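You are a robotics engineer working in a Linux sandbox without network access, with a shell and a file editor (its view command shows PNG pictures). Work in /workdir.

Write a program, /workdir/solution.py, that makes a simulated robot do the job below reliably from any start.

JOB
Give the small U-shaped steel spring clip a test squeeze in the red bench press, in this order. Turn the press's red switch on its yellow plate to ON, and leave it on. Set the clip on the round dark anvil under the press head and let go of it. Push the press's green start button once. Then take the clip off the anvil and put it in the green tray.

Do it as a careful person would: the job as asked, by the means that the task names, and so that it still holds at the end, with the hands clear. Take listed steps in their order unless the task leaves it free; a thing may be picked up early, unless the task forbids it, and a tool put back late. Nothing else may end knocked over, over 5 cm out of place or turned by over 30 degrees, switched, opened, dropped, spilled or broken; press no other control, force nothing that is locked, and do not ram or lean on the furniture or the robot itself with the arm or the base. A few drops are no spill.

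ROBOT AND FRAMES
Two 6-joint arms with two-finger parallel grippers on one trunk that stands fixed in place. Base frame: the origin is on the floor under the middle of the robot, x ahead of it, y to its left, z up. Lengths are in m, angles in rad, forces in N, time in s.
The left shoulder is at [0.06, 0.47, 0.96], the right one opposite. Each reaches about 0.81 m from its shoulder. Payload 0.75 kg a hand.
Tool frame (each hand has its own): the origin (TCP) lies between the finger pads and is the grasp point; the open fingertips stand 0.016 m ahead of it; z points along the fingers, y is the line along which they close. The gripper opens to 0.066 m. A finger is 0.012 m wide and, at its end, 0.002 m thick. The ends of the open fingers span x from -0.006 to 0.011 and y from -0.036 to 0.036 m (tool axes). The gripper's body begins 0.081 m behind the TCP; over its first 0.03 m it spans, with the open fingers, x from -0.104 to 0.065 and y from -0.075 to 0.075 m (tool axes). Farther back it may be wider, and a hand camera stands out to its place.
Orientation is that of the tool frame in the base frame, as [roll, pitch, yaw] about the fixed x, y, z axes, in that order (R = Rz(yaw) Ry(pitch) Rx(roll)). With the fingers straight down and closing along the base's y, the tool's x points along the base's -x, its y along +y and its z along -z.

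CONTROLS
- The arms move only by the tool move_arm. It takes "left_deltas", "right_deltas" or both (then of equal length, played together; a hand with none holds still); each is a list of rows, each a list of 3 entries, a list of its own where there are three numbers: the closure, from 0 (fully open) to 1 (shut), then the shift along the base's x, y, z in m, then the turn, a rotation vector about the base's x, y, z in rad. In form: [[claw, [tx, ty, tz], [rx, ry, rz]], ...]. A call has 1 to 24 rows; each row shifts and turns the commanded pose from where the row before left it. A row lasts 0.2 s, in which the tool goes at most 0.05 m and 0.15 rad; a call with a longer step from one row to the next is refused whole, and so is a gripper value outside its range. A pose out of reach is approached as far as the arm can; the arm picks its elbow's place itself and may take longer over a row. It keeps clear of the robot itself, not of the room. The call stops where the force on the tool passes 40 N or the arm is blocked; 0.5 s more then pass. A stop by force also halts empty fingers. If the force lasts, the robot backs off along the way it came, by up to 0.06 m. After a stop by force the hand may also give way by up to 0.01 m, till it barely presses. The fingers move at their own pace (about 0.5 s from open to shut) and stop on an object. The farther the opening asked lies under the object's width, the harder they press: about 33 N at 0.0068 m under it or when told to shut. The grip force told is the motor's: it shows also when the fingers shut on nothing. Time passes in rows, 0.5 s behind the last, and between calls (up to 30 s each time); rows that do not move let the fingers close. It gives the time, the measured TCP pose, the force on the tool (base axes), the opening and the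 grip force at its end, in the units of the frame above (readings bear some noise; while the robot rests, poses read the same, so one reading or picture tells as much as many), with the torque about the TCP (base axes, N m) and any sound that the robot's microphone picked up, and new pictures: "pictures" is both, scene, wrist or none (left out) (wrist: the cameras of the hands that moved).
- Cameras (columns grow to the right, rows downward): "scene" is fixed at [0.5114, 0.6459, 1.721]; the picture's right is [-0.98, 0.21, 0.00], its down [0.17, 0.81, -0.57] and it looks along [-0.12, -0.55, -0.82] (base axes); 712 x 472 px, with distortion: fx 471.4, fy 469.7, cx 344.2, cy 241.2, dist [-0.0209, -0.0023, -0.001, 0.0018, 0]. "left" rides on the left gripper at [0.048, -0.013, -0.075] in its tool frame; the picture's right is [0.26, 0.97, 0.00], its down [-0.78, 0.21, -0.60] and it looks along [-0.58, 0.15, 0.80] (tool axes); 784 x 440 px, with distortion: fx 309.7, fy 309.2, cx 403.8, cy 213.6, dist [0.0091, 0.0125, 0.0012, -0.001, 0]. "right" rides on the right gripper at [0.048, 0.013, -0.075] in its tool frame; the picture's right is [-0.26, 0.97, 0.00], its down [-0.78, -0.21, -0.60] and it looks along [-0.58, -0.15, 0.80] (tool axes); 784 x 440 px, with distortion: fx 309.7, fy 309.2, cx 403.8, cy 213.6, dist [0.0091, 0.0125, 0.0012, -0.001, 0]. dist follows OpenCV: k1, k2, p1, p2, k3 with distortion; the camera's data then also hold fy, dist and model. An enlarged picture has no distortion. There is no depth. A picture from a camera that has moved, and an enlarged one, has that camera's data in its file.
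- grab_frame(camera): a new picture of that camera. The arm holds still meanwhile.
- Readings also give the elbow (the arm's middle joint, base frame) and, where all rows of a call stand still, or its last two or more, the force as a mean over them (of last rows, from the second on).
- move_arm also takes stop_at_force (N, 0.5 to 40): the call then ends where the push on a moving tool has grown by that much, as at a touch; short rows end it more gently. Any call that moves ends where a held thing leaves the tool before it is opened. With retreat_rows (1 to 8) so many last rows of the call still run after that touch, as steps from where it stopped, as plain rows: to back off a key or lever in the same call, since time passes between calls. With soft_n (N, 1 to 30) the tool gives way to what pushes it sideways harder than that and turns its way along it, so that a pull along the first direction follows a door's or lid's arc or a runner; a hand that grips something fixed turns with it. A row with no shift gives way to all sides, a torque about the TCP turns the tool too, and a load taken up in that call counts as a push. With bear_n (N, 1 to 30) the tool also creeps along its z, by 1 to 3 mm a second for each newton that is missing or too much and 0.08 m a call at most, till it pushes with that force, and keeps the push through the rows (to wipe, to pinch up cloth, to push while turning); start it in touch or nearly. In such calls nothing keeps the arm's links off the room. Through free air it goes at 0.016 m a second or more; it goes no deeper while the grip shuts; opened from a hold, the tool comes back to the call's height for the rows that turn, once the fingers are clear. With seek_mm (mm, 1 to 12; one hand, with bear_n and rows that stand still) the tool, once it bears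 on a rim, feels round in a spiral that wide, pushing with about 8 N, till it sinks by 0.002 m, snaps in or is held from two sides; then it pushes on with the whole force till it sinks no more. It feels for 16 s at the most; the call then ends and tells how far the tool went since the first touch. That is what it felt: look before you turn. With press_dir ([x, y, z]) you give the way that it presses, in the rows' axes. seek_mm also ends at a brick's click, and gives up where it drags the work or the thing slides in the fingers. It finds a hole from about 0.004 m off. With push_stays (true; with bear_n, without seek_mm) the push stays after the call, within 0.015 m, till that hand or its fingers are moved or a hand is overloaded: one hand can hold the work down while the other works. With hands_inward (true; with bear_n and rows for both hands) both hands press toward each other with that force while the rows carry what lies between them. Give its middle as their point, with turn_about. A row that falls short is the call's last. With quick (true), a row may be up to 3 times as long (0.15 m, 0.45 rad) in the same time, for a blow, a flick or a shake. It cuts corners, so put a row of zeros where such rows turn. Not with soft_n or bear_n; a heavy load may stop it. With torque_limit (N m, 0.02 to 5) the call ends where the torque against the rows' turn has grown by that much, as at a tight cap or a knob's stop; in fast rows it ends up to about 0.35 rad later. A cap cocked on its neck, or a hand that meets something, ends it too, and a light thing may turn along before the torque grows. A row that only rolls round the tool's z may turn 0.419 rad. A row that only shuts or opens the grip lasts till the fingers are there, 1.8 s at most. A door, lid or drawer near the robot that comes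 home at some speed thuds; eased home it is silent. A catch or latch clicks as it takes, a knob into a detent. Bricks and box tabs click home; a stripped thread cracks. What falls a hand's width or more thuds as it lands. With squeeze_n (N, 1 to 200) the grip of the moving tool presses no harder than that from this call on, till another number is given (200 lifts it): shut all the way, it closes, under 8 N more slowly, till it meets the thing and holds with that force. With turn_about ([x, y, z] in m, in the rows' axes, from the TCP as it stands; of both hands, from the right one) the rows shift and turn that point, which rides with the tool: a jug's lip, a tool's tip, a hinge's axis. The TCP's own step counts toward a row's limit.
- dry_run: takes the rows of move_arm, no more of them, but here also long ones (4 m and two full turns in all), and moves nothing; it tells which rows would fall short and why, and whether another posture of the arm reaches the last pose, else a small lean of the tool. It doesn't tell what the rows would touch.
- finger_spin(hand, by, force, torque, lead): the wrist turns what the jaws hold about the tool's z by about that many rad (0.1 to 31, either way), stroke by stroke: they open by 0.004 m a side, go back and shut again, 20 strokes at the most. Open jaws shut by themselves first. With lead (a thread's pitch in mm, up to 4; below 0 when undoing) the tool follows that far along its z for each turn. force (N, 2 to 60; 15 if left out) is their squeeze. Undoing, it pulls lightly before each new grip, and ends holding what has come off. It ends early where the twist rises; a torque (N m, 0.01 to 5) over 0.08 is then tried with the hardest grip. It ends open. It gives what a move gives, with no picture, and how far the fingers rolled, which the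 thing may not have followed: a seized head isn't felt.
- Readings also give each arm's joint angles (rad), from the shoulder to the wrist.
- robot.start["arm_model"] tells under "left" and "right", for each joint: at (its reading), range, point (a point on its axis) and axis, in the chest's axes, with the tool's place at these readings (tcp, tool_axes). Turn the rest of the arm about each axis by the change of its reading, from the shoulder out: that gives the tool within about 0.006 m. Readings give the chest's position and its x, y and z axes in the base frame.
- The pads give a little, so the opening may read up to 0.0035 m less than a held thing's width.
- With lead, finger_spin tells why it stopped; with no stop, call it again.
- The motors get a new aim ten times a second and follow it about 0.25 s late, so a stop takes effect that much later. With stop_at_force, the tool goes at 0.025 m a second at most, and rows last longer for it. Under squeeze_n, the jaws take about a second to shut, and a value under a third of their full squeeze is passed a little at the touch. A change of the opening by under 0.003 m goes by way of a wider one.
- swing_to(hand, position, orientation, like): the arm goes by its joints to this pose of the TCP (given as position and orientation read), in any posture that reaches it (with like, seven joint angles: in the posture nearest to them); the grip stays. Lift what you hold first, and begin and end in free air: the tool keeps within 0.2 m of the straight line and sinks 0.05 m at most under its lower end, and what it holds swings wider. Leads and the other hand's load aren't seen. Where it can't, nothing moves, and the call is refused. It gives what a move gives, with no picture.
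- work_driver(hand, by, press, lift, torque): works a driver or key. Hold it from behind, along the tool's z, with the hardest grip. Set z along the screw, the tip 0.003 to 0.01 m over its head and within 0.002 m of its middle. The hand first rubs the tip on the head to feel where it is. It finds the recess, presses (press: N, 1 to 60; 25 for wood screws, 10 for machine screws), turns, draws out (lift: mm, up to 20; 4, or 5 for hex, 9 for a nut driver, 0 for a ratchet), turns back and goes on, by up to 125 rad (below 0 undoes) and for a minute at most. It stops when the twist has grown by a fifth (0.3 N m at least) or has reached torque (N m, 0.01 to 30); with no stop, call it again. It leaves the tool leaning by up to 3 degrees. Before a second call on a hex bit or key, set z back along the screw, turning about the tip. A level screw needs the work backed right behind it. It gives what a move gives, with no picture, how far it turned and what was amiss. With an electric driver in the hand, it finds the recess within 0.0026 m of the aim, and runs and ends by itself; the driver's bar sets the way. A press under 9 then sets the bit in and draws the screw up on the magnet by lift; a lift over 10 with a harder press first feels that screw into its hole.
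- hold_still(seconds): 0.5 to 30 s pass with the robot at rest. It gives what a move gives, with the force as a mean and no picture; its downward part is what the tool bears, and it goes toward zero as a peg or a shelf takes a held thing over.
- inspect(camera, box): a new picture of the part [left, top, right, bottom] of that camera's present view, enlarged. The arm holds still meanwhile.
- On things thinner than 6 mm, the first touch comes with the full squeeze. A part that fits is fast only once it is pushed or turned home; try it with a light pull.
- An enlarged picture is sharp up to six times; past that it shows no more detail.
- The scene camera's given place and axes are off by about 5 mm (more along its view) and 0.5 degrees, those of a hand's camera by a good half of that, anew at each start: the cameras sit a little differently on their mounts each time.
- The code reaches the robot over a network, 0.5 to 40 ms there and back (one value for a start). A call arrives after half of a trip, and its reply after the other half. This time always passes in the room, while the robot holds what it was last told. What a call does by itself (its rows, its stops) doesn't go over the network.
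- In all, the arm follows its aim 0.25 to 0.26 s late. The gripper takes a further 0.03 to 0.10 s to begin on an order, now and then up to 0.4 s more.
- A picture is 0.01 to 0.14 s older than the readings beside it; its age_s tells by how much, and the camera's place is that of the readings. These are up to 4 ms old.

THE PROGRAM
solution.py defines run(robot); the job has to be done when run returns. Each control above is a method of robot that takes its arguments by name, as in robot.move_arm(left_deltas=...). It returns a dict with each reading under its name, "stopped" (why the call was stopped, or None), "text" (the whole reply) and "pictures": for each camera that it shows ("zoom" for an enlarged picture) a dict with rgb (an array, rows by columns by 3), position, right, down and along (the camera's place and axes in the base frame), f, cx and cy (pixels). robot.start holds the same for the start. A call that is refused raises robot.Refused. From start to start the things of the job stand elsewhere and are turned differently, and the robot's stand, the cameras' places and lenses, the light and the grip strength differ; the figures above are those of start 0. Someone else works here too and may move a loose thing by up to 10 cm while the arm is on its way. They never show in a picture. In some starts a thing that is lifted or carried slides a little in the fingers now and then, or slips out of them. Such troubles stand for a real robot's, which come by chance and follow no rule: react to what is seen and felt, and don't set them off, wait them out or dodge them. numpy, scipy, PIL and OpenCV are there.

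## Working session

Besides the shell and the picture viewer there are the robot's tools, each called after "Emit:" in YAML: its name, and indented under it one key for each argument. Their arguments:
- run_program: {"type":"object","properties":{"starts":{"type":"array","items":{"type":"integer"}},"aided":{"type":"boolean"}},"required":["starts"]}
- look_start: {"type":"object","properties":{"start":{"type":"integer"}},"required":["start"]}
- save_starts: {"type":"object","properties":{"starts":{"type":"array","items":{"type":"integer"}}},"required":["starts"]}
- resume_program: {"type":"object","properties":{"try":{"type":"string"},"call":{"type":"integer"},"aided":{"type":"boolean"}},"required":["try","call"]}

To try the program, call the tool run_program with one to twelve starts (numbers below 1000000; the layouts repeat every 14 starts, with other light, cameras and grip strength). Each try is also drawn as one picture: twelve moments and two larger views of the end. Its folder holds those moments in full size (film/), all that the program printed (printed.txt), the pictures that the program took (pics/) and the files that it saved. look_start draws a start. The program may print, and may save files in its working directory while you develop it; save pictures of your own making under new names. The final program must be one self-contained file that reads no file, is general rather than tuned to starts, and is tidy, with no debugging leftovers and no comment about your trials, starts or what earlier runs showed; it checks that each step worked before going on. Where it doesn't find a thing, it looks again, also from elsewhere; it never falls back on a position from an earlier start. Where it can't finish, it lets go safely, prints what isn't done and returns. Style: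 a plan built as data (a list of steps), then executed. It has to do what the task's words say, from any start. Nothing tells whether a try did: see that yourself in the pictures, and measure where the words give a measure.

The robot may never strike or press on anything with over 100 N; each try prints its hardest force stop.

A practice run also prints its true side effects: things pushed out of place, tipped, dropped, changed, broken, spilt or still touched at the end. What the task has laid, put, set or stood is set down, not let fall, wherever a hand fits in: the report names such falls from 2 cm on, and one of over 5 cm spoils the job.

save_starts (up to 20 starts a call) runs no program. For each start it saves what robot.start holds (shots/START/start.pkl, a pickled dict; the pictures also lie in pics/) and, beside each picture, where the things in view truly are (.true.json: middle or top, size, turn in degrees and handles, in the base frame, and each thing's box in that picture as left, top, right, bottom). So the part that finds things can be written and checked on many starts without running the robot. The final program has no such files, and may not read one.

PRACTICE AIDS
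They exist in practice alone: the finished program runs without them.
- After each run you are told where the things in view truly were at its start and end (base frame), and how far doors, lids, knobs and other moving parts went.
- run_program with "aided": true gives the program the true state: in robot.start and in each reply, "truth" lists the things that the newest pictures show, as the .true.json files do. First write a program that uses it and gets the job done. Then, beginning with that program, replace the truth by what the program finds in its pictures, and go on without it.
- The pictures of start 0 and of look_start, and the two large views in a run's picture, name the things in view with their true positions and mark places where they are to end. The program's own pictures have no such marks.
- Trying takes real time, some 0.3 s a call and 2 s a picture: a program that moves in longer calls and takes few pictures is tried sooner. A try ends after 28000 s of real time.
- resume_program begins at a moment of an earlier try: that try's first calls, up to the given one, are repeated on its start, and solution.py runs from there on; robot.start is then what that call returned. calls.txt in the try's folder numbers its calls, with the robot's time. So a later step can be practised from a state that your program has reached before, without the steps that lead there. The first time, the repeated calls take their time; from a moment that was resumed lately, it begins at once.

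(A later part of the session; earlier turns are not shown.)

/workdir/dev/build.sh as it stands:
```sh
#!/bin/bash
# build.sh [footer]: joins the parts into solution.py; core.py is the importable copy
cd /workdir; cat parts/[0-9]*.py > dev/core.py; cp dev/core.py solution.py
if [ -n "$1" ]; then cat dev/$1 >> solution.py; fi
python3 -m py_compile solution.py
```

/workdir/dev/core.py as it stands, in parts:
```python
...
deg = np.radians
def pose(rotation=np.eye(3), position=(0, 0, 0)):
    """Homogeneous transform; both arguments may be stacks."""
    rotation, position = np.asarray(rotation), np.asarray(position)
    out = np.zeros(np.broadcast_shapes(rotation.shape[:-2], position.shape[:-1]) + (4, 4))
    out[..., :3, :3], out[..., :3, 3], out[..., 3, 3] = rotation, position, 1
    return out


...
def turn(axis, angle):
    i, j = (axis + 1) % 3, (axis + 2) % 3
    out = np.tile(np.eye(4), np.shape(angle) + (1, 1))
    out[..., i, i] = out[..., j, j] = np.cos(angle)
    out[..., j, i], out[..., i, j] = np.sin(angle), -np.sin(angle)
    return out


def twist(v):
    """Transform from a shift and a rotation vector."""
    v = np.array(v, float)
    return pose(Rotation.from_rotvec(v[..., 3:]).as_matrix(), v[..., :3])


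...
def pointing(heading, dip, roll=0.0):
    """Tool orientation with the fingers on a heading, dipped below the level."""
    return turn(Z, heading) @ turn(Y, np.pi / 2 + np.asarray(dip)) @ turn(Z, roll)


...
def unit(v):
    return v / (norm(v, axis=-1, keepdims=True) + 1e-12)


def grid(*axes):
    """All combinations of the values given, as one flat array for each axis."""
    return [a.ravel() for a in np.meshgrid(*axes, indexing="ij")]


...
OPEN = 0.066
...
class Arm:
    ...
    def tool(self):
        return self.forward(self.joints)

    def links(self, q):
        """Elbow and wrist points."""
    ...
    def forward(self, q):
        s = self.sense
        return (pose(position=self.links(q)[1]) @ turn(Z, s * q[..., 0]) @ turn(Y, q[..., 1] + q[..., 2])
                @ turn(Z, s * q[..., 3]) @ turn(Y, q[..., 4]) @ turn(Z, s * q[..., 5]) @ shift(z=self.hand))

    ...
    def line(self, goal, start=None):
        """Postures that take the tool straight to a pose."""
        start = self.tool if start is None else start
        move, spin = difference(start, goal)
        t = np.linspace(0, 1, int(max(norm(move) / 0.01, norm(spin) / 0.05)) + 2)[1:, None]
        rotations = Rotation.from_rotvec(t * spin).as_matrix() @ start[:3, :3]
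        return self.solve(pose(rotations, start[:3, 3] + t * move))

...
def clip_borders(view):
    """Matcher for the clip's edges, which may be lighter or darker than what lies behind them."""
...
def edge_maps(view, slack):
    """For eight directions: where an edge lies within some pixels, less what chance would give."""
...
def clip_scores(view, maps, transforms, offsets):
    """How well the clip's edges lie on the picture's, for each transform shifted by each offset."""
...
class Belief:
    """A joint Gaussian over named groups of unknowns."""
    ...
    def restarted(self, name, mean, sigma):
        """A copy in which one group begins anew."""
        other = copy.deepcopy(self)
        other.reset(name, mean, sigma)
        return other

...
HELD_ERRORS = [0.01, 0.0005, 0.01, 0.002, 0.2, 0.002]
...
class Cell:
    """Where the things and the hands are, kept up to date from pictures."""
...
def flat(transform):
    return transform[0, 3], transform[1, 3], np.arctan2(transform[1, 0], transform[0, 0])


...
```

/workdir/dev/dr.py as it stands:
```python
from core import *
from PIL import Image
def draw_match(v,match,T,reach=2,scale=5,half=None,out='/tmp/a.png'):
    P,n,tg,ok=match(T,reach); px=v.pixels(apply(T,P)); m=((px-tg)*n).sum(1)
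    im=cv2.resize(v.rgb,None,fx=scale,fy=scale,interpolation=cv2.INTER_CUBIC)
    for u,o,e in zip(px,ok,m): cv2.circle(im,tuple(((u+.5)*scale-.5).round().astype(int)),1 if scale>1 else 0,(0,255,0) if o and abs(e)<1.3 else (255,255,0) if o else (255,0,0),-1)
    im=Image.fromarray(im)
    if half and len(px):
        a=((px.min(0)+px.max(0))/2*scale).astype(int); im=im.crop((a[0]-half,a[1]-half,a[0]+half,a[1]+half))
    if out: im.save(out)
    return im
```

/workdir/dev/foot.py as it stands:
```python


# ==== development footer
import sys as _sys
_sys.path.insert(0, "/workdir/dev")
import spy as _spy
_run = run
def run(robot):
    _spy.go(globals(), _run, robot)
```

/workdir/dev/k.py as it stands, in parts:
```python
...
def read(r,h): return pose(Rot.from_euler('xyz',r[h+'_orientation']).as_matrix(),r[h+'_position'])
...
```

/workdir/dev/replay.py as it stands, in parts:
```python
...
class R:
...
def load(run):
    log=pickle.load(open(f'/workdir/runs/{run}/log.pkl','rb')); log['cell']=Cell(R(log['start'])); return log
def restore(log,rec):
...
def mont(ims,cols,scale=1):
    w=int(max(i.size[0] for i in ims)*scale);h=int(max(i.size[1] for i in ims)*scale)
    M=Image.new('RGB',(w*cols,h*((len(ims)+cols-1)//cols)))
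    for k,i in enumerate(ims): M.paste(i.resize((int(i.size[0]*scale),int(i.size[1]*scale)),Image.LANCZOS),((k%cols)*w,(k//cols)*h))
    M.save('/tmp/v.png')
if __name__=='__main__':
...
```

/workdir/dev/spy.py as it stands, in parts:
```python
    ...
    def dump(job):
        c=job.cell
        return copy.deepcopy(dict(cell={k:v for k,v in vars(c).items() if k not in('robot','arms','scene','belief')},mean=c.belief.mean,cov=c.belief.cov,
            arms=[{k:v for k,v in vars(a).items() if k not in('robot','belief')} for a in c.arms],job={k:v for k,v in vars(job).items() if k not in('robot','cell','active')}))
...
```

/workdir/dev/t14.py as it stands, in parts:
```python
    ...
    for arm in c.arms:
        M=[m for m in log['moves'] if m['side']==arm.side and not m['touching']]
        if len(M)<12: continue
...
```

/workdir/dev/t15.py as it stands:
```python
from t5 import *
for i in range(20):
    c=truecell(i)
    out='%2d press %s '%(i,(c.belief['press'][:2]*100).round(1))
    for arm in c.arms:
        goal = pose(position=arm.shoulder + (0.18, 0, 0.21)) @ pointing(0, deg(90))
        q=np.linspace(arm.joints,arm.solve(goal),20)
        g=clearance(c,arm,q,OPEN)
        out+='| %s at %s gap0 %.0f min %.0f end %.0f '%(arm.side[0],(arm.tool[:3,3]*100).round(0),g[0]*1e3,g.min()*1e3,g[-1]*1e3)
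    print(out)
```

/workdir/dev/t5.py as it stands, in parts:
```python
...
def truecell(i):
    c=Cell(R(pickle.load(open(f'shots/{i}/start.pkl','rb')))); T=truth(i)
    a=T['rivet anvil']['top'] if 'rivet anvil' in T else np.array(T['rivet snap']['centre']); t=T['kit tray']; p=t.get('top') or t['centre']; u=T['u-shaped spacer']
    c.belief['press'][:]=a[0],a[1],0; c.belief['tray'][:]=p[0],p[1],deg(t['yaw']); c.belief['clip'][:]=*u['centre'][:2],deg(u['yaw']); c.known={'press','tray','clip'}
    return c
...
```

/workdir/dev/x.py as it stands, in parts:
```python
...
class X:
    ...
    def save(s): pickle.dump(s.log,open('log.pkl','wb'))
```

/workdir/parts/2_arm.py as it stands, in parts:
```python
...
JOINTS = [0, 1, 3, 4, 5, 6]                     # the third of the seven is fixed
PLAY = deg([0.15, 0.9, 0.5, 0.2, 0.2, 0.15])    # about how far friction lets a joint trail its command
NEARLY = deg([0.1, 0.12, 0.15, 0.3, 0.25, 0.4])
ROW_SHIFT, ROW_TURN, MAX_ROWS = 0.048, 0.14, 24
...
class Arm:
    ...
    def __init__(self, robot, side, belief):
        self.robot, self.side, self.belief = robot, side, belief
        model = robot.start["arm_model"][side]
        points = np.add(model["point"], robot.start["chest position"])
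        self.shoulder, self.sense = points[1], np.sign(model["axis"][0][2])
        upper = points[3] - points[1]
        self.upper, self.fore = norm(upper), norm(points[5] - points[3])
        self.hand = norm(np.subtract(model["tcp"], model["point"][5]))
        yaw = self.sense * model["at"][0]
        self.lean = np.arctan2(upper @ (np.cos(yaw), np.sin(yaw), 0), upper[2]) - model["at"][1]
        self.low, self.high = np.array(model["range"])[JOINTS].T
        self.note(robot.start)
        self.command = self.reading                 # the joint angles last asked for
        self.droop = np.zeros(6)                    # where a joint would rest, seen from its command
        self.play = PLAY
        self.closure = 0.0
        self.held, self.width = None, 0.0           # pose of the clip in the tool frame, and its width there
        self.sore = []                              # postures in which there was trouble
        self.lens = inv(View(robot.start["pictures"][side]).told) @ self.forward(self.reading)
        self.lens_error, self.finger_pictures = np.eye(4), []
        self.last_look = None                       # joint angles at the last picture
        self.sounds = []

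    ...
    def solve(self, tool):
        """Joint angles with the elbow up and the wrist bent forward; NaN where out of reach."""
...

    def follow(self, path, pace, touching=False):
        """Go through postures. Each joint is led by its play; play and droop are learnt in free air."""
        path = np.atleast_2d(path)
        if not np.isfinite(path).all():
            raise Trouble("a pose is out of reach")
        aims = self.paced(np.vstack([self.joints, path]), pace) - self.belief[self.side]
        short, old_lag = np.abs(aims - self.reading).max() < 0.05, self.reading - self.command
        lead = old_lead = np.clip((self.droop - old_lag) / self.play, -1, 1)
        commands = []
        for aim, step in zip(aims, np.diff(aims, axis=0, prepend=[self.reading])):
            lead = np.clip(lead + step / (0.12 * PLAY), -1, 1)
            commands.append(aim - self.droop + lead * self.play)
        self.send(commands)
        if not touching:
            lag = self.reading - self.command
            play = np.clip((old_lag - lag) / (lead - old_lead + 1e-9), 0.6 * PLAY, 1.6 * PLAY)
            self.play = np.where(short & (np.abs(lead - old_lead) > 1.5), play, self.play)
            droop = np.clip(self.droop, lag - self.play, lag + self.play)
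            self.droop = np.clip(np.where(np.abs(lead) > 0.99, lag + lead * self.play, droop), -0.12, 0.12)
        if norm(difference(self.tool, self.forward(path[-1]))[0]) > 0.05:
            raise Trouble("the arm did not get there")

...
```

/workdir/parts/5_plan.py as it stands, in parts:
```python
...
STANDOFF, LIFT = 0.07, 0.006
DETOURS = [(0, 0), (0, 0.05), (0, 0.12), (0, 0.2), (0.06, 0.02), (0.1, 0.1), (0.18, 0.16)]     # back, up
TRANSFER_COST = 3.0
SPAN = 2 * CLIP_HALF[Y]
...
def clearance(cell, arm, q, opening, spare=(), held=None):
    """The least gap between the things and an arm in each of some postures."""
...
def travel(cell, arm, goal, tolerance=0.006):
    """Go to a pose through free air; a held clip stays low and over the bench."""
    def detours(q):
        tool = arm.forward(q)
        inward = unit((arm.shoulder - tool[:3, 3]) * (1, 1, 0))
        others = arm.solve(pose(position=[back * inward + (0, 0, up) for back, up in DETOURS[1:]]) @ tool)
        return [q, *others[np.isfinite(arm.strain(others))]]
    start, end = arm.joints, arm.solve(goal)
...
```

```bash
cd /workdir && echo $PYTHONPATH; export OMP_NUM_THREADS=1; python3 dev/t15.py
```

```text
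 0 press [ 51. -17.] | l at [ 28.   7. 111.] gap0 62 min 62 end 62 | r at [ 26. -13. 112.] gap0 62 min 30 end 62 
 1 press [41. -2.] | l at [ 27.  22. 117.] gap0 62 min 62 end 62 | r at [ 30. -47. 116.] gap0 62 min 62 end 62 
 2 press [ 51. -12.] | l at [ 31.  18. 112.] gap0 62 min 62 end 62 | r at [ 28.  -9. 112.] gap0 62 min 14 end 62 
 3 press [51. -7.] | l at [ 30.  19. 112.] gap0 62 min 62 end 62 | r at [ 28.  -6. 112.] gap0 55 min 11 end 62 
 4 press [ 41. -22.] | l at [ 40.  47. 111.] gap0 62 min 62 end 62 | r at [ 22. -19. 112.] gap0 23 min -22 end 62 
 5 press [ 61. -22.] | l at [ 28.   6. 111.] gap0 62 min 62 end 62 | r at [ 29. -20. 112.] gap0 62 min 62 end 62 
 6 press [51. -7.] | l at [ 26.  13. 112.] gap0 62 min 62 end 62 | r at [ 28.  -8. 111.] gap0 59 min 21 end 62 
 7 press [ 51. -22.] | l at [ 28.   7. 111.] gap0 62 min 62 end 62 | r at [ 28. -21. 116.] gap0 56 min 38 end 62 
 8 press [56. -7.] | l at [ 31.  17. 114.] gap0 62 min 62 end 62 | r at [ 28.  -8. 111.] gap0 62 min 62 end 62 
 9 press [ 51. -12.] | l at [ 27.  12. 112.] gap0 62 min 62 end 62 | r at [ 26. -12. 112.] gap0 62 min 36 end 62 
10 press [ 51. -22.] | l at [ 28.   7. 111.] gap0 62 min 62 end 62 | r at [ 30. -18. 112.] gap0 35 min 17 end 62 
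11 press [ 51. -17.] | l at [ 27.  10. 111.] gap0 62 min 62 end 62 | r at [ 27. -11. 112.] gap0 62 min 21 end 62 
12 press [ 51. -22.] | l at [ 29.   5. 111.] gap0 62 min 62 end 62 | r at [ 32. -27. 112.] gap0 20 min 19 end 62 
13 press [ 51. -12.] | l at [ 27.  11. 111.] gap0 62 min 62 end 62 | r at [ 27. -11. 112.] gap0 62 min 28 end 62 
14 press [ 51. -17.] | l at [ 28.   7. 111.] gap0 62 min 62 end 62 | r at [ 29. -20. 112.] gap0 44 min 29 end 62 
15 press [41. -2.] | l at [ 30.  29. 112.] gap0 62 min 62 end 62 | r at [ 30. -47. 116.] gap0 62 min 62 end 62 
16 press [ 51. -12.] | l at [ 31.  18. 112.] gap0 62 min 62 end 62 | r at [ 28.  -8. 112.] gap0 58 min 5 end 62 
17 press [51. -7.] | l at [ 29.  21. 112.] gap0 62 min 62 end 62 | r at [ 28.  -9. 112.] gap0 62 min 27 end 62 
18 press [ 41. -22.] | l at [ 30.  47. 116.] gap0 62 min 62 end 62 | r at [ 22. -19. 117.] gap0 20 min -24 end 62 
19 press [ 61. -22.] | l at [ 27.  10. 111.] gap0 62 min 62 end 62 | r at [ 29. -20. 112.] gap0 62 min 62 end 62 
```

```bash
cd /workdir && cat > dev/t16.py <<'EOF'
from replay import *
import glob
np.set_printoptions(precision=2)
rows=[]
for f in sorted(glob.glob('/workdir/runs/01[0-3]*/log.pkl')):
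    log=pickle.load(open(f,'rb')); c=Cell(R(log['start']))
    for arm in c.arms:
        M=[m for m in log['moves'] if m['side']==arm.side and not m['touching']]
        if len(M)<20: continue
        q=np.array([m['r1'] for m in M]); dq=q-np.array([m['r0'] for m in M]); lag=np.degrees(q-np.array([m['c1'] for m in M]))
        e,w=arm.links(q); t=arm.forward(q)[:,:3,3]; h=lambda p:((p-arm.shoulder)[:,:2]*unit((w-arm.shoulder)[:,:2])).sum(1)
        rows.append((f[14:25]+arm.side[0],q,dq,lag,h(e),h(w),h(t)))
pickle.dump(rows,open('/tmp/rows.pkl','wb'))
import matplotlib; matplotlib.use('Agg'); import matplotlib.pyplot as plt
fig,ax=plt.subplots(2,3,figsize=(16,9))
for n,q,dq,lag,e,w,t in rows:
    for j in range(6):
        k=np.abs(dq[:,j])>deg(0.4); x=(0.7*w+0.3*t) if j!=2 else (0.7*w+0.3*t-e)
        if j>2: x=t-w
        ax.flat[j].scatter(x[k],lag[k,j],c=np.where(dq[k,j]>0,'r','b'),s=8)
for a in ax.flat: a.grid()
plt.tight_layout(); plt.savefig('/tmp/v.png',dpi=80)
EOF
export OMP_NUM_THREADS=1; python3 dev/t16.py
```

```text
Traceback (most recent call last):
  File "/workdir/dev/t16.py", line 14, in <module>
    import matplotlib; matplotlib.use('Agg'); import matplotlib.pyplot as plt
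    ^^^^^^^^^^^^^^^^^
ModuleNotFoundError: No module named 'matplotlib'
```

```bash
cd /workdir && cat > dev/t17.py <<'EOF'
import pickle,numpy as np
from PIL import Image,ImageDraw
rows=pickle.load(open('/tmp/rows.pkl','rb'))
im=Image.new('RGB',(1350,800),'white'); d=ImageDraw.Draw(im)
for j in range(6):
    ox,oy=(j%3)*450,(j//3)*400; lo,hi=[(-1,1),(-2,4),(-2,4),(-1,1),(-1,1),(-1,1)][j]
    P=lambda x,y:(ox+30+x/0.7*400,oy+390-(y-lo)/(hi-lo)*380)
    for y in np.arange(lo,hi+.01,.5): d.line([P(0,y),P(.7,y)],fill='#ddd'); d.text(P(-.05,y),'%.1f'%y,fill='k' and 'black')
    for x in np.arange(0,.71,.1): d.line([P(x,lo),P(x,hi)],fill='#ddd')
    for n,q,dq,lag,e,w,t in rows:
        k=np.abs(dq[:,j])>np.radians(0.4); x=(0.7*w+0.3*t) if j!=2 else (0.7*w+0.3*t-e)
        if j>2: x=3*np.abs(t-w)
        for a,b,s in zip(x[k],lag[k,j],dq[k,j]):
            u,v=P(a,b); d.ellipse([u-2,v-2,u+2,v+2],fill='red' if s>0 else 'blue')
im.save('/tmp/v.png')
EOF
python3 dev/t17.py
```

```text
(no output)
```

View /tmp/v.png

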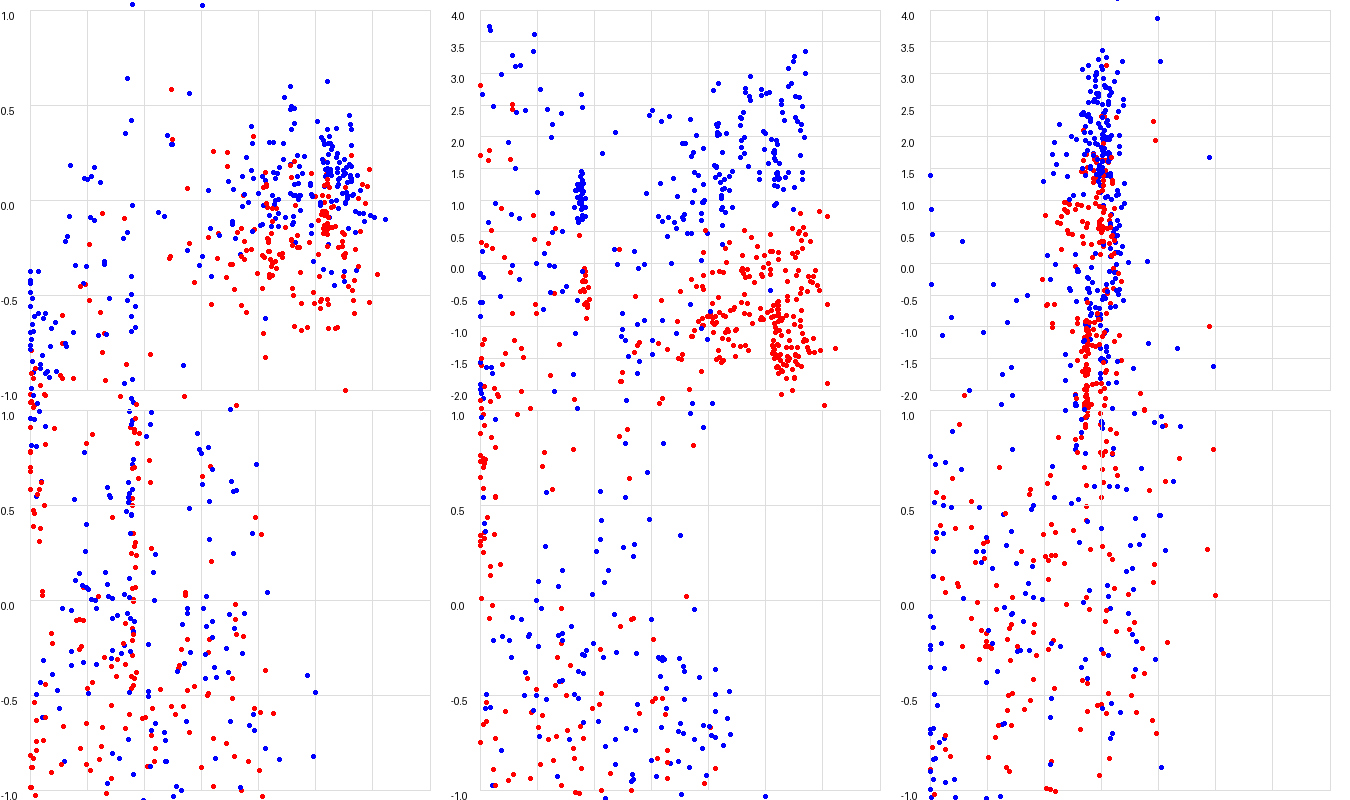

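```bash
cd /workdir && cp -r parts /tmp/parts_v3 && python3 - <<'EOF'
import re
def sub(f,a,b):
    s=open(f).read(); assert s.count(a)==1,(f,a,s.count(a)); open(f,'w').write(s.replace(a,b))
f='parts/2_arm.py'
sub(f,'''PLAY = deg([0.15, 0.9, 0.5, 0.2, 0.2, 0.15])    # about how far friction lets a joint trail its command
''','''PLAY = deg([0.15, 0.3, 0.7, 0.2, 0.2, 0.15])    # about how far friction lets a joint trail its command
PLAY_BY_REACH = deg([0, 2.1, 0, 0, 0, 0])       # and how much more for each metre that the wrist is held out
''')
sub(f,'''        self.play = PLAY
''','''        self.stickiness = np.ones(6)                # each joint's play, as a multiple of the usual
''')
sub(f,'''    def follow(self, path, pace, touching=False):''','''    def usual_play(self, q):
        return PLAY + PLAY_BY_REACH * norm((self.links(q)[1] - self.shoulder)[:2])

    def follow(self, path, pace, touching=False):''')
sub(f,'''        lead = old_lead = np.clip((self.droop - old_lag) / self.play, -1, 1)
''','''        lead = old_lead = np.clip((self.droop - old_lag) / (self.stickiness * self.usual_play(self.reading)), -1, 1)
''')
sub(f,'''            lead = np.clip(lead + step / (0.12 * PLAY), -1, 1)
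            commands.append(aim - self.droop + lead * self.play)
''','''            usual = self.usual_play(aim)
            lead = np.clip(lead + step / (0.1 * usual), -1, 1)
            commands.append(aim - self.droop + lead * self.stickiness * usual)
''')
sub(f,'''            play = np.clip((old_lag - lag) / (lead - old_lead + 1e-9), 0.6 * PLAY, 1.6 * PLAY)
            self.play = np.where(short & (np.abs(lead - old_lead) > 1.5), play, self.play)
            droop = np.clip(self.droop, lag - self.play, lag + self.play)
            self.droop = np.clip(np.where(np.abs(lead) > 0.99, lag + lead * self.play, droop), -0.12, 0.12)
''','''            felt = np.clip((old_lag - lag) / (lead - old_lead + 1e-9) / usual, 0.65, 1.4)
            self.stickiness = np.where(short & (np.abs(lead - old_lead) > 1.5), felt, self.stickiness)
            play = self.stickiness * usual
            droop = np.clip(self.droop, lag - play, lag + play)
            self.droop = np.clip(np.where(np.abs(lead) > 0.99, lag + lead * play, droop), -0.12, 0.12)
''')
f='parts/5_plan.py'
sub(f,'''DETOURS = [(0, 0), (0, 0.05), (0, 0.12), (0, 0.2), (0.06, 0.02), (0.1, 0.1), (0.18, 0.16)]     # back, up
''','''DETOURS = [(0, 0.05), (0, 0.12), (0, 0.2), (0.06, 0.02), (0.1, 0.1), (0.18, 0.16)]     # toward the shoulder, up
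SIDESTEPS = [(-0.06, 0, 0), (-0.06, 0.12, 0), (-0.06, -0.12, 0)]                        # away from the press
''')
sub(f,'''        others = arm.solve(pose(position=[back * inward + (0, 0, up) for back, up in DETOURS[1:]]) @ tool)
''','''        others = arm.solve(pose(position=[back * inward + (0, 0, up) for back, up in DETOURS] + SIDESTEPS) @ tool)
''')
EOF
bash dev/build.sh foot.py; cat > dev/t15.py <<'EOF'
from t5 import *
class Stop(Exception): pass
for i in range(20):
    c=truecell(i)
    out='%2d press %s '%(i,(c.belief['press'][:2]*100).round(1))
    for arm in c.arms:
        goal = pose(position=arm.shoulder + (0.18, 0, 0.21)) @ pointing(0, deg(90))
        qs=[arm.joints]
        def fol(q,pace): 
            qs.append(q); arm.reading=q
        arm.follow=fol; arm.settle=lambda *a:None
        t=time.time()
        try: travel(c,arm,goal)
        except Trouble as e: out+='| FAIL'; continue
        t=time.time()-t
        if len(qs)<2: continue
        q=np.vstack([np.linspace(a,b,20) for a,b in zip(qs,qs[1:])])
        g=clearance(c,arm,q,OPEN)
        out+='| %s gap0 %.0f min %.0f n%d t%.1f'%(arm.side[0],g[0]*1e3,g.min()*1e3,len(qs)-1,t)+(str([(arm.forward(x)[:3,3]*100).round().astype(int).tolist() for x in qs]) if arm.side=='right' else '')
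    print(out)
EOF
export OMP_NUM_THREADS=1; python3 dev/t15.py
```

```text
 0 press [ 51. -17.] | l gap0 62 min 62 n1 t0.2| r gap0 62 min 62 n2 t0.4[[26, -13, 112], [23, -18, 114], [24, -47, 117]]
 1 press [41. -2.] | l gap0 62 min 62 n1 t0.4| r gap0 62 min 62 n1 t0.2[[30, -47, 116], [24, -47, 117]]
 2 press [ 51. -12.] | l gap0 62 min 62 n1 t0.3| r gap0 62 min 55 n2 t0.3[[28, -9, 112], [25, -14, 114], [24, -47, 117]]
 3 press [51. -7.] | l gap0 62 min 62 n1 t0.3| r gap0 55 min 55 n2 t0.3[[28, -6, 112], [25, -11, 114], [24, -47, 117]]
 4 press [ 41. -22.] | l gap0 62 min 62 n1 t0.3| r gap0 23 min 23 n3 t0.8[[22, -19, 112], [19, -25, 114], [18, -35, 117], [24, -47, 117]]
 5 press [ 61. -22.] | l gap0 62 min 62 n1 t0.2| r gap0 62 min 62 n1 t0.3[[29, -20, 112], [24, -47, 117]]
 6 press [51. -7.] | l gap0 62 min 62 n1 t0.2| r gap0 59 min 59 n2 t0.3[[28, -8, 111], [25, -13, 113], [24, -47, 117]]
 7 press [ 51. -22.] | l gap0 62 min 62 n1 t0.2| r gap0 56 min 56 n2 t0.3[[28, -21, 116], [24, -26, 118], [24, -47, 117]]
 8 press [56. -7.] | l gap0 62 min 62 n1 t0.3| r gap0 62 min 62 n1 t0.2[[28, -8, 111], [24, -47, 117]]
 9 press [ 51. -12.] | l gap0 62 min 62 n1 t0.2| r gap0 62 min 36 n1 t0.3[[26, -12, 112], [24, -47, 117]]
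10 press [ 51. -22.] | l gap0 62 min 62 n1 t0.3| r gap0 35 min 35 n2 t0.7[[30, -18, 112], [26, -23, 114], [24, -47, 117]]
11 press [ 51. -17.] | l gap0 62 min 62 n1 t0.2| r gap0 62 min 58 n2 t0.4[[27, -11, 112], [24, -17, 114], [24, -47, 117]]
12 press [ 51. -22.] | l gap0 62 min 62 n1 t0.2| r gap0 20 min 20 n2 t0.6[[32, -27, 112], [27, -31, 114], [24, -47, 117]]
13 press [ 51. -12.] | l gap0 62 min 62 n1 t0.2| r gap0 62 min 62 n2 t0.3[[27, -11, 112], [24, -16, 114], [24, -47, 117]]
14 press [ 51. -17.] | l gap0 62 min 62 n1 t0.2| r gap0 44 min 44 n2 t0.5[[29, -20, 112], [26, -24, 114], [24, -47, 117]]
15 press [41. -2.] | l gap0 62 min 62 n1 t0.3| r gap0 62 min 62 n1 t0.2[[30, -47, 116], [24, -47, 117]]
16 press [ 51. -12.] | l gap0 62 min 62 n1 t0.3| r gap0 58 min 47 n2 t0.3[[28, -8, 112], [25, -13, 114], [24, -47, 117]]
17 press [51. -7.] | l gap0 62 min 62 n1 t0.3| r gap0 62 min 62 n2 t0.3[[28, -9, 112], [25, -14, 114], [24, -47, 117]]
18 press [ 41. -22.] | l gap0 62 min 62 n1 t0.2| r gap0 20 min 20 n3 t0.6[[22, -19, 117], [19, -24, 119], [18, -35, 117], [24, -47, 117]]
19 press [ 61. -22.] | l gap0 62 min 62 n1 t0.2| r gap0 62 min 62 n1 t0.3[[29, -20, 112], [24, -47, 117]]
```

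```bash
cd /workdir && grep -n "held #\|PRINT\|PLAN" runs/013_start[23]/log.txt | cut -c1-200; grep -h "held #" runs/01[13]_start[01567]/log.txt | cut -c1-150
```

```text
runs/013_start2/log.txt:52:  86 c29   49.2 PLAN right w44 (0.36,0.21,0.90) h49 d25 q[ 72  59  48 -64  23  72] -> (0.50,-0.12,1.00) h1 d25 q[ 53  22  95 -80  47 104] tot 3.4 t10.8
runs/013_start2/log.txt:75: 136 c42   90.7 held #11 True q 0.80 0.96 144 slid [ 2.3 -0.   1.7] [ 0.  -3.8  0. ] t0.6
runs/013_start2/log.txt:77: 140 c42   90.7 PRINT Trouble, trying to set the clip on the anvil: the clip cannot be set down as planned.
runs/013_start2/log.txt:82: 146 c44   93.5 PLAN right w44 (0.35,0.21,0.90) h49 d29 q[ 72  59  45 -52  26  60] -> (0.38,0.08,0.90) h15 d29 q[ 73  46  71 -73  51 102] tot 5.8 t1.3
runs/013_start2/log.txt:89: 159 c48  102.4 held #13 True q 0.89 0.96 159 slid [6.9 0.  3.7] [-0. -2.  0.] t0.5
runs/013_start2/log.txt:93: 166 c50  105.8 held #14 True q 0.89 0.96 160 slid [ 0.1 -0.  -0.1] [-0.  -0.5  0. ] t1.0
runs/013_start2/log.txt:104: 188 c56  113.5 PLAN right w44 (0.38,0.08,0.89) h14 d25 q[ 74  48  70 -78  54 107] -> (0.51,-0.12,0.99) h91 d25 q[  20   30   82   72   64 -103] tot 2.4 t5.7
runs/013_start2/log.txt:128: 238 c70  156.4 held #19 True q 0.75 0.94 139 slid [ 0.5 -0.  -1. ] [-0.  -7.6  0. ] t0.2
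runs/013_start2/log.txt:130: 239 c70  156.4 PRINT Trouble, trying to set the clip on the anvil: the clip cannot be set down as planned.
runs/013_start2/log.txt:135: 243 c72  158.2 PLAN right w44 (0.39,0.08,0.89) h14 d32 q[ 72  47  66 -66  52  96] -> (0.38,0.08,0.89) h15 d32 q[ 73  46  68 -67  51  96] tot 5.8 t0.9
runs/013_start2/log.txt:144: 270 c78  179.2 held #21 True q 0.83 0.96 149 slid [ 4.2 -0.8  3.7] [ 0.  -5.5  0. ] t1.0
runs/013_start2/log.txt:148: 278 c80  183.0 held #22 True q 0.82 0.93 153 slid [-0.  -0.2  0.7] [ 0.  -0.4  0. ] t0.3
runs/013_start2/log.txt:159: 305 c86  190.6 PLAN right w44 (0.38,0.08,0.89) h14 d25 q[ 74  48  70 -78  54 107] -> (0.50,-0.12,0.99) h1 d25 q[ 54  22  95 -80  47 105] tot 2.4 t12.7
runs/013_start2/log.txt:180: 343 c97  225.6 held #27 True q 0.70 0.93 134 slid [ 0.5 -0.1 -2.8] [ 0.  -1.6 -0. ] t0.3
runs/013_start2/log.txt:184: 350 c99  229.2 held #28 True q 0.70 0.92 135 slid [0.  0.1 0.1] [ 0.  -0.1 -0. ] t0.6
runs/013_start2/log.txt:217: 435 c117 260.5 PLAN right w44 (0.50,-0.12,1.00) h2 d25 q[ 53  22  95 -80  46 104] -> (0.38,0.08,0.90) h15 d25 q[ 74  46  72 -79  52 108] tot 5.8 t38.3
runs/013_start2/log.txt:240: 485 c130 312.9 held #37 True q 0.76 0.94 140 slid [ 0.6 -0.3 -0.2] [ 0.  -0.8 -0. ] t0.2
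runs/013_start2/log.txt:244: 490 c132 316.1 held #38 True q 0.78 0.95 142 slid [ 0.  -0.  -0.2] [ 0.  -0.8 -0. ] t0.2
runs/013_start2/log.txt:255: 519 c138 323.5 PLAN left w44 (0.39,0.08,0.90) h14 d85 q[51 33 73 -5 72 67] -> (0.60,0.46,0.90) h-0 d85 q[ 1 38 64  0 74  1] tot 0.3 t16.3
runs/013_start2/log.txt:289: 568 c158 377.7 held #45 True q 0.59 0.90 118 slid [ 0.1  0.1 -1.3] [-0.  -1.2  0. ] t0.3
runs/013_start2/log.txt:293: 572 c160 380.5 held #46 True q 0.58 0.87 124 slid [-0.7  0.1  1.1] [-0.   1.7  0. ] t0.3
runs/013_start2/log.txt:309: 587 c168 394.1 PRINT Done.
runs/013_start3/log.txt:47:  74 c28   51.4 PRINT Trouble, trying to turn the switch to ON: the switch is not seen at ON.
runs/013_start3/log.txt:82: 120 c48   79.2 PLAN left w44 (0.52,0.21,0.90) h17 d25 q[ 47  31 103 -87  55 127] -> (0.52,-0.07,1.00) h-90 d25 q[ 38  55  36  60  56 -72] tot 3.2 t13.1
runs/013_start3/log.txt:117: 190 c69  135.8 held #14 True q 0.58 0.82 136 slid [ 2.9 -0.1  4.5] [ 0.  13.5  0. ] t0.4
runs/013_start3/log.txt:122: 199 c72  141.8 held #15 True q 0.85 0.97 150 slid [ 2.9  0.  -1.4] [ -0.  -18.4  -0. ] t0.4
runs/013_start3/log.txt:124: 201 c72  141.8 PRINT Trouble, trying to set the clip on the anvil: the clip cannot be set down as planned.
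runs/013_start3/log.txt:130: 213 c75  147.1 PLAN left w44 (0.52,0.21,0.90) h16 d30 q[ 46  29 102 -82  51 120] -> (0.39,0.13,0.90) h30 d30 q[ 67  35  90 -62  79 124] tot 5.0 t4.1
runs/013_start3/log.txt:139: 239 c81  168.1 held #17 True q 0.81 0.93 151 slid [-2.1  0.4  0.9] [-0.  1. -0.] t0.7
runs/013_start3/log.txt:143: 246 c83  171.3 held #18 True q 0.82 0.94 151 slid [ 0.   0.  -0.1] [-0.  -0.1 -0. ] t0.3
runs/013_start3/log.txt:154: 268 c89  178.9 PLAN right w44 (0.39,0.13,0.89) h29 d25 q[ 71  49  67 -83  37 101] -> (0.51,-0.07,0.99) h0 d25 q[ 56  30  82 -75  51  99] tot 1.6 t7.7
runs/013_start3/log.txt:179: 308 c102 218.0 held #23 True q 0.76 0.94 142 slid [ 0.  -0.2  0.6] [ 0.  -1.6 -0. ] t0.6
runs/013_start3/log.txt:183: 316 c104 221.7 held #24 True q 0.74 0.92 141 slid [ 0.1 -0.  -0.3] [ 0.  -0.2 -0. ] t0.9
runs/013_start3/log.txt:217: 386 c123 254.8 PLAN right w44 (0.51,-0.07,0.99) h0 d25 q[ 56  30  82 -75  51  99] -> (0.39,0.12,0.89) h30 d25 q[ 71  49  68 -83  37 102] tot 5.3 t17.4
runs/013_start3/log.txt:239: 427 c135 293.4 held #33 True q 0.81 0.97 141 slid [ 3.5 -0.3  0.7] [ 0.  -2.7 -0. ] t0.4
runs/013_start3/log.txt:243: 434 c137 297.1 held #34 True q 0.78 0.96 140 slid [ 0.   0.  -0.2] [ 0.  -0.4 -0. ] t0.3
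runs/013_start3/log.txt:254: 476 c143 305.4 PLAN left w44 (0.40,0.13,0.89) h-149 d55 q[33 40 69 31 89 58] -> (0.72,0.45,0.90) h-31 d55 q[ -4  50  50  24  53 135] tot 0.7 t24.0
runs/013_start3/log.txt:285: 529 c162 359.6 held #40 True q 0.38 0.94 70 slid [ 0.3  0.2 -2.1] [-0.   2.1  0. ] t0.3
runs/013_start3/log.txt:290: 535 c165 363.7 held #41 True q 0.40 0.93 75 slid [-0.3  0.1  1.1] [-0.  -1.7 -0. ] t0.3
runs/013_start3/log.txt:307: 554 c174 383.9 PRINT Done.
 139 c51   97.7 held #12 True q 0.76 0.94 140 slid [0.5 0.1 2.4] [-0.   0.3 -0. ] t0.3
 146 c54  101.7 held #13 True q 0.70 0.91 138 slid [-0.2  0.   0.2] [-0.   0.8 -0. ] t0.3
 211 c77  155.7 held #17 True q 0.72 0.92 139 slid [ 0.1 -0.1  0.7] [ 0.  -1.3 -0. ] t0.2
 218 c81  160.3 held #18 True q 0.69 0.91 135 slid [ 0.1  0.1 -0.5] [ 0.  -0.8 -0. ] t0.2
 295 c110 216.1 held #24 True q 0.82 0.97 145 slid [ 0.6 -0.2  1.4] [ 0.  -1.4  0. ] t0.2
 300 c112 219.0 held #25 True q 0.82 0.96 147 slid [ 0.  -0.1  0.2] [ 0.   1.2 -0. ] t0.2
 365 c134 272.4 held #29 True q 0.69 0.92 132 slid [0.4 0.1 1.9] [-0.  -3.2  0. ] t0.3
 370 c137 276.0 held #30 True q 0.54 0.80 133 slid [-0.1 -0.1 -0.3] [ 0.   0.7 -0. ] t0.3
 147 c45  101.5 held #11 True q 0.57 0.83 134 slid [-0.   0.3  1. ] [-0.   8.7  0. ] t0.3
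 154 c47  105.2 held #12 True q 0.71 0.93 134 slid [-0.5  0.1 -2.5] [ -0.  -10.3   0. ] t0.3
 272 c82  192.4 held #18 True q 0.69 0.90 139 slid [-0.2  0.1 -0.1] [ 0. -2.  0.] t0.2
 276 c84  194.9 held #19 True q 0.73 0.92 140 slid [-0. -0.  0.] [ 0.  0. -0.] t0.2
 209 c51  135.2 held #15 True q 0.50 0.95 92 slid [ 0.8 -0.1 -1.3] [0.  0.9 0. ] t1.0
 217 c53  138.5 held #16 True q 0.49 0.92 93 slid [-1.1  0.1  1.8] [ 0. -2. -0.] t0.3
 271 c73  181.7 held #21 True q 0.76 0.94 141 slid [ 0.8 -0.1 -0.7] [-0.  -1.6  0. ] t0.2
 277 c75  184.8 held #22 True q 0.69 0.90 138 slid [ 0.1  0.1 -0.4] [-0.  -0.7  0. ] t0.2
 371 c108 248.9 held #31 True q 0.62 0.86 135 slid [ 1.3 -0.  -2.6] [-0.  -2.2 -0. ] t1.2
 378 c110 252.4 held #32 True q 0.64 0.85 141 slid [-0.1 -0.1  1. ] [-0.   2.8 -0. ] t0.6
 463 c136 320.9 held #38 True q 0.53 0.94 98 slid [-0.5  0.1  0.2] [-0.  -0.1  0. ] t0.3
 468 c138 324.0 held #39 True q 0.53 0.94 98 slid [-0.4 -0.   0.7] [-0. -1. -0.] t0.7
 136 c39   87.7 held #11 True q 0.67 0.87 144 slid [-0.3 -0.   0.8] [-0.  -1.9  0. ] t0.5
 143 c41   91.4 held #12 True q 0.67 0.87 142 slid [ 0.2  0.1 -0.8] [-0. -0.  0.] t0.8
 281 c80  189.4 held #22 True q 0.78 0.94 143 slid [ 1.  -0.  -2.2] [-0.  -4.4  0. ] t0.3
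 288 c82  193.1 held #23 True q 0.80 0.96 143 slid [ 0.1 -0.1  0.2] [-0.   0.7  0. ] t1.0
 390 c106 267.5 held #29 True q 0.45 0.97 79 slid [ 1.3  0.1 -0.9] [ 0.   0.7 -0. ] t0.6
 395 c108 270.8 held #30 True q 0.39 0.88 82 slid [-0.2  0.1  0.4] [ 0.  -0.5 -0. ] t0.4
 134 c48   96.8 held #12 True q 0.19 0.84 44 slid [1.4 0.2 3.6] [-0.   8.8 -0. ] t0.4
 141 c50  100.8 held #13 True q 0.20 0.90 40 slid [-2.6  0.1 -5.8] [ -0.  -16.9  -0. ] t0.4
 214 c72  151.7 held #18 True q 0.73 0.92 140 slid [ 0.5 -0.2 -1.1] [-0.  -0.6 -0. ] t0.7
 220 c74  155.1 held #19 True q 0.71 0.91 140 slid [ 0.1  0.1 -0.5] [-0.  -1.3 -0. ] t0.2
 327 c105 227.5 held #28 True q 0.70 0.91 136 slid [ 0.3 -0.2 -0.6] [ 0.  -0.4 -0. ] t0.7
 335 c107 231.2 held #29 True q 0.79 0.94 147 slid [2.  0.  1.6] [ 0.  -2.7  0. ] t0.4
 434 c129 293.0 held #35 True q 0.77 0.93 145 slid [-0.3  0.1 -0.5] [-0.  -2.1 -0. ] t0.6
 440 c132 296.9 held #36 True q 0.77 0.94 143 slid [-0.2  0.1  0.2] [-0.   0.4 -0. ] t0.3
```

```bash
cd /workdir && cat > dev/t18.py <<'EOF'
from replay import *
import glob
def held2(self,arm,view,step,keep,reach,pen):
    pitch, across = deg(np.arange(-48, 49, step)), np.arange(-0.018, 0.019, 0.0015)
    offsets = np.stack(grid(across, [0], across), -1)
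    maps = edge_maps(view, 0.0015 * view.focus[0] / norm(view.tool[:3, 3]))
    scores = clip_scores(view, maps, view.tool @ turn(Y, pitch) @ arm.held, offsets @ view.tool[:3, :3].T)
    guesses = [(*offsets[scores[i].argmax()], 0, pitch[i], 0) for i in np.argsort(-scores.max(1))[:keep]]
    unknown = Belief(slide=HELD_ERRORS); res=[]
    for guess in [np.zeros(6)] + guesses:
        b=unknown.restarted("slide", guess, HELD_ERRORS); place=lambda b: view.tool @ twist(b["slide"]) @ arm.held
        mm = 0.001 * view.focus[0] / norm(place(b)[:3, 3])
        fit = b.fit(view, place, clip_borders(view), [max(int(round(m * mm)), 2) for m in reach], tolerance=max(0.7 * mm, 0.8))
        res.append((fit.count*(fit.share-0.4)/100-pen*abs(fit.mean[4]),fit))
    q,f=max(res,key=lambda r:r[0]); return '%5.1f %4.1f %4.1f s%.2f/%d'%(np.degrees(f.mean[4]),f.mean[0]*1e3,f.mean[2]*1e3,f.share,f.count)
for run in ['011_start1','013_start2','013_start3','013_start5','013_start6','013_start7']:
    log=load(run)
    for rec in [r for r in log['recs'] if r['kind']=='held']:
        c,v,arm=restore(log,rec)
        print(run[-1],'%2d'%rec['no'],'|',held2(c,arm,v,6,4,(4,3,2,1.5,1,1),0),'|',held2(c,arm,v,3,8,(4,3,2,1.5,1,1),0.3),'|',held2(c,arm,v,3,8,(2,1.5,1.5,1,1),0.3),'|',held2(c,arm,v,3,16,(1.5,1.5,1,1,1),0.3))
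EOF
export OMP_NUM_THREADS=1; time python3 dev/t18.py
```

```text
1 11 |  -1.9 -0.2 -1.8 s0.88/134 |  -1.9 -0.2 -1.8 s0.88/134 |  -1.9 -0.2 -1.7 s0.88/134 |  -1.9 -0.2 -1.7 s0.88/134
1 12 | -10.3  1.8 -4.2 s0.93/134 | -10.3  1.8 -4.2 s0.94/134 | -10.3  1.8 -4.2 s0.94/134 | -10.3  1.8 -4.2 s0.94/135
1 18 |  -2.0  0.3 -0.5 s0.90/139 |  -2.0  0.3 -0.5 s0.90/139 |  -2.0  0.3 -0.5 s0.90/139 |  -2.0  0.3 -0.5 s0.90/139
1 19 |   0.0 -0.0  0.0 s0.92/140 |   0.0 -0.0  0.0 s0.92/140 |   0.0 -0.0  0.0 s0.92/140 |   0.0 -0.0  0.0 s0.92/140
2 11 |  -3.8  3.0  1.1 s0.98/142 |  -3.7  3.0  1.1 s0.98/142 |  -3.7  3.0  1.1 s0.98/142 |  -3.8  3.0  1.1 s0.95/144
2 13 |  -2.3  7.5  3.2 s0.96/159 |  -2.0  7.4  3.3 s0.96/159 |  -2.3  7.4  3.2 s0.96/159 |  -2.2  7.4  3.3 s0.96/158
2 14 |  -0.5  0.2 -0.2 s0.96/160 |  -0.4  0.2 -0.2 s0.96/160 |  -0.5  0.2 -0.2 s0.96/161 |  -0.4  0.2 -0.2 s0.96/161
2 19 |  -7.6  2.0 -2.2 s0.94/139 |  -7.6  2.0 -2.2 s0.94/139 |  -7.7  2.0 -2.1 s0.94/141 |  -7.7  2.0 -2.2 s0.94/140
2 21 |  -5.5  5.1  2.7 s0.96/149 |  -5.5  5.1  2.7 s0.96/149 |  -5.4  5.1  2.7 s0.96/149 |  -5.3  5.1  2.5 s0.97/146
2 22 |  -0.5  0.1  0.5 s0.93/153 |  -0.4  0.1  0.6 s0.93/153 |  -0.4  0.1  0.5 s0.93/153 |  -0.4  0.1  0.6 s0.93/153
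2 27 |  -1.6  0.8 -3.0 s0.92/135 |  -1.6  0.8 -3.1 s0.93/135 |  -1.6  0.8 -3.0 s0.93/135 |  -1.6  0.8 -3.0 s0.93/135
2 28 |  -0.1  0.0  0.1 s0.92/135 |  -0.1  0.0  0.1 s0.92/135 |  -0.1  0.0  0.1 s0.92/134 |  -0.1  0.0  0.1 s0.90/135
2 37 |  -0.8  0.8 -0.4 s0.94/140 |  -0.7  0.7 -0.3 s0.94/140 |  -0.8  0.7 -0.4 s0.94/140 |  -1.0  0.8 -0.4 s0.96/139
2 38 |   0.1  0.0 -0.1 s0.97/140 |   0.1  0.0 -0.1 s0.97/140 |  -0.6  0.1 -0.3 s0.95/142 |  -0.6  0.1 -0.3 s0.95/142
2 45 |  -1.2  0.4 -1.4 s0.90/118 |  -1.2  0.4 -1.4 s0.90/118 |   0.3 -0.6 -0.2 s0.96/124 |   0.6 -0.8 -0.2 s0.95/125
2 46 |   1.7 -1.1  1.3 s0.87/124 |   1.7 -1.1  1.3 s0.87/124 |   1.9 -1.2  1.2 s0.86/124 |   1.9 -1.2  1.3 s0.87/123
3 14 |  -4.5  2.7  0.1 s0.88/144 |  -4.5  2.7  0.1 s0.89/143 |  -4.6  2.7  0.1 s0.88/143 |  -4.5  2.7  0.1 s0.89/143
3 15 | -18.3  8.4 -4.2 s0.96/150 | -18.4  8.5 -4.3 s0.97/150 | -18.5  8.5 -4.3 s0.97/150 | -18.4  8.5 -4.4 s0.97/150
3 17 |   0.9 -2.3  1.2 s0.93/151 |   1.0 -2.3  1.2 s0.94/151 |  18.3 -4.7 11.2 s0.86/154 |  -0.1 -2.0  0.7 s0.97/151
3 18 |  -0.2  0.1 -0.1 s0.94/151 |  -0.2  0.1 -0.1 s0.94/151 |  -0.3  0.1 -0.1 s0.94/152 |  -0.5  0.2 -0.3 s0.94/152
3 23 |  -1.8  0.4  0.4 s0.95/142 |  -1.8  0.4  0.4 s0.95/142 |  -1.7  0.3  0.5 s0.95/143 |  -1.6  0.4  0.3 s0.94/142
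3 24 |  -0.2  0.1 -0.3 s0.93/141 |  -0.2  0.1 -0.3 s0.93/141 |  -0.2  0.1 -0.3 s0.92/142 |  -0.2  0.1 -0.2 s0.93/143
3 33 |  -2.7  4.1  0.3 s0.97/141 |  -2.6  4.0  0.3 s0.98/140 |  -2.7  4.0  0.3 s0.97/141 |  -2.7  4.0  0.4 s0.97/143
3 34 |  -0.4  0.1 -0.3 s0.96/140 |  -0.4  0.1 -0.3 s0.96/140 |  -0.4  0.1 -0.3 s0.96/140 |  -0.5  0.1 -0.3 s0.96/140
3 40 |   0.8  0.5 -2.0 s0.96/72 |   0.8  0.5 -2.0 s0.96/72 |   0.8  0.5 -2.0 s0.96/72 |   0.8  0.5 -2.0 s0.96/72
3 41 |  -2.1 -0.1  1.8 s0.95/75 |  -2.1 -0.1  1.8 s0.95/75 |  -2.2 -0.4  2.3 s0.96/76 |  -2.1 -0.4  2.3 s0.96/76
5 15 |   0.9  0.6 -1.3 s0.95/92 |   0.9  0.6 -1.3 s0.95/92 |   0.9  0.6 -1.4 s0.95/91 |   0.9  0.6 -1.4 s0.96/92
5 16 |  -2.0 -0.7  1.9 s0.93/92 |  -2.0 -0.7  1.9 s0.94/93 |  -1.9 -0.7  1.9 s0.94/93 |  -1.9 -0.7  1.7 s0.93/92
5 21 |  -1.6  1.2 -1.0 s0.94/140 |  -1.5  1.1 -0.9 s0.95/139 |  -1.7  1.2 -1.0 s0.94/141 |  -1.6  1.2 -1.0 s0.94/141
5 22 |  -0.7  0.3 -0.6 s0.90/138 |  -0.7  0.3 -0.5 s0.90/138 |  -0.7  0.3 -0.6 s0.91/137 |  -0.7  0.3 -0.6 s0.91/137
5 31 |  -2.3  1.8 -3.0 s0.85/135 |  -2.2  1.8 -3.0 s0.85/135 |  -2.2  1.8 -3.0 s0.85/135 |  -2.2  1.8 -3.0 s0.85/135
5 32 |   2.8 -0.5  1.7 s0.83/143 |   2.7 -0.5  1.5 s0.84/141 |   2.7 -0.5  1.6 s0.83/142 |   0.3 -0.2  0.5 s0.85/137
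5 38 |  -0.1 -0.5  0.1 s0.94/98 |  -0.1 -0.5  0.1 s0.94/98 |  -0.0 -0.5  0.0 s0.94/98 |  -0.8 -0.6  0.7 s0.94/98
5 39 |  -1.0 -0.1  0.8 s0.95/98 |  -1.0 -0.1  0.7 s0.95/98 |  -1.0 -0.1  0.8 s0.95/98 |   0.4 -0.9  0.5 s0.96/92
6 11 |  -1.9  0.2  0.5 s0.87/144 |  -1.9  0.2  0.5 s0.87/144 |  -1.9  0.2  0.5 s0.86/144 |  -1.9  0.2  0.5 s0.87/144
6 12 |  -0.0  0.2 -0.8 s0.87/142 |   0.1  0.1 -0.6 s0.88/143 |  -0.0  0.2 -0.8 s0.87/143 |   0.0  0.2 -0.7 s0.88/144
6 22 |  -4.4  1.9 -2.9 s0.94/143 |  -4.4  1.9 -2.9 s0.94/143 |  -4.4  1.9 -2.9 s0.95/143 |  -4.4  1.9 -2.9 s0.95/143
6 23 |   0.4 -0.0  0.2 s0.96/142 |   0.3  0.0  0.2 s0.95/144 |   0.5 -0.0  0.2 s0.96/143 |   0.4 -0.0  0.2 s0.95/144
6 29 |   0.7  1.1 -0.9 s0.97/79 |   0.6  1.1 -0.9 s0.97/79 |   0.5  1.1 -0.7 s0.98/82 |   0.6  1.1 -0.9 s0.97/79
6 30 |  -0.5 -0.0  0.4 s0.86/86 |  -0.1 -0.1  0.2 s0.89/82 |  -0.1 -0.2  0.3 s0.91/81 |  -0.2 -0.1  0.2 s0.90/81
7 12 |  -9.1  2.6 -1.4 s0.88/41 |  -1.9  0.1  0.9 s0.84/38 |   5.1 -1.7  2.6 s0.91/43 |   5.2 -1.8  2.6 s0.88/40
7 13 | -21.1  7.3 -4.7 s0.95/38 |  -1.1  0.2 -0.1 s0.83/46 |  -1.3  0.3 -0.1 s0.84/45 |  -1.2  0.3 -0.1 s0.82/45
7 18 |  -0.6  0.7 -1.2 s0.92/140 |  -0.7  0.7 -1.3 s0.93/141 |  -0.7  0.7 -1.3 s0.93/140 |  -0.5  0.6 -1.2 s0.94/140
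7 19 |  -1.4  0.3 -0.7 s0.92/141 |  -1.4  0.3 -0.7 s0.92/141 |  -1.3  0.3 -0.7 s0.92/140 |  -1.3  0.3 -0.8 s0.91/141
7 28 |  -0.5  0.4 -0.7 s0.92/138 |  -0.5  0.4 -0.7 s0.92/138 |  -0.4  0.4 -0.7 s0.91/137 |  -1.0  0.5 -1.0 s0.92/138
7 29 |  -2.5  2.5  1.3 s0.93/149 |  -2.5  2.5  1.3 s0.93/149 |  -2.7  2.5  1.1 s0.93/148 |  -2.8  2.5  1.0 s0.95/146
7 35 |  -2.1  0.3 -0.7 s0.93/145 |  -1.9  0.2 -0.8 s0.93/145 |  -2.0  0.2 -0.8 s0.93/145 |  -2.5  0.4 -0.7 s0.93/146
7 36 |   0.4 -0.3  0.2 s0.94/143 |   0.5 -0.3  0.2 s0.94/144 |   0.5 -0.3  0.2 s0.94/144 |   0.4 -0.2  0.2 s0.94/143
real	1m42.628s
user	1m37.812s
sys	0m1.762s
```

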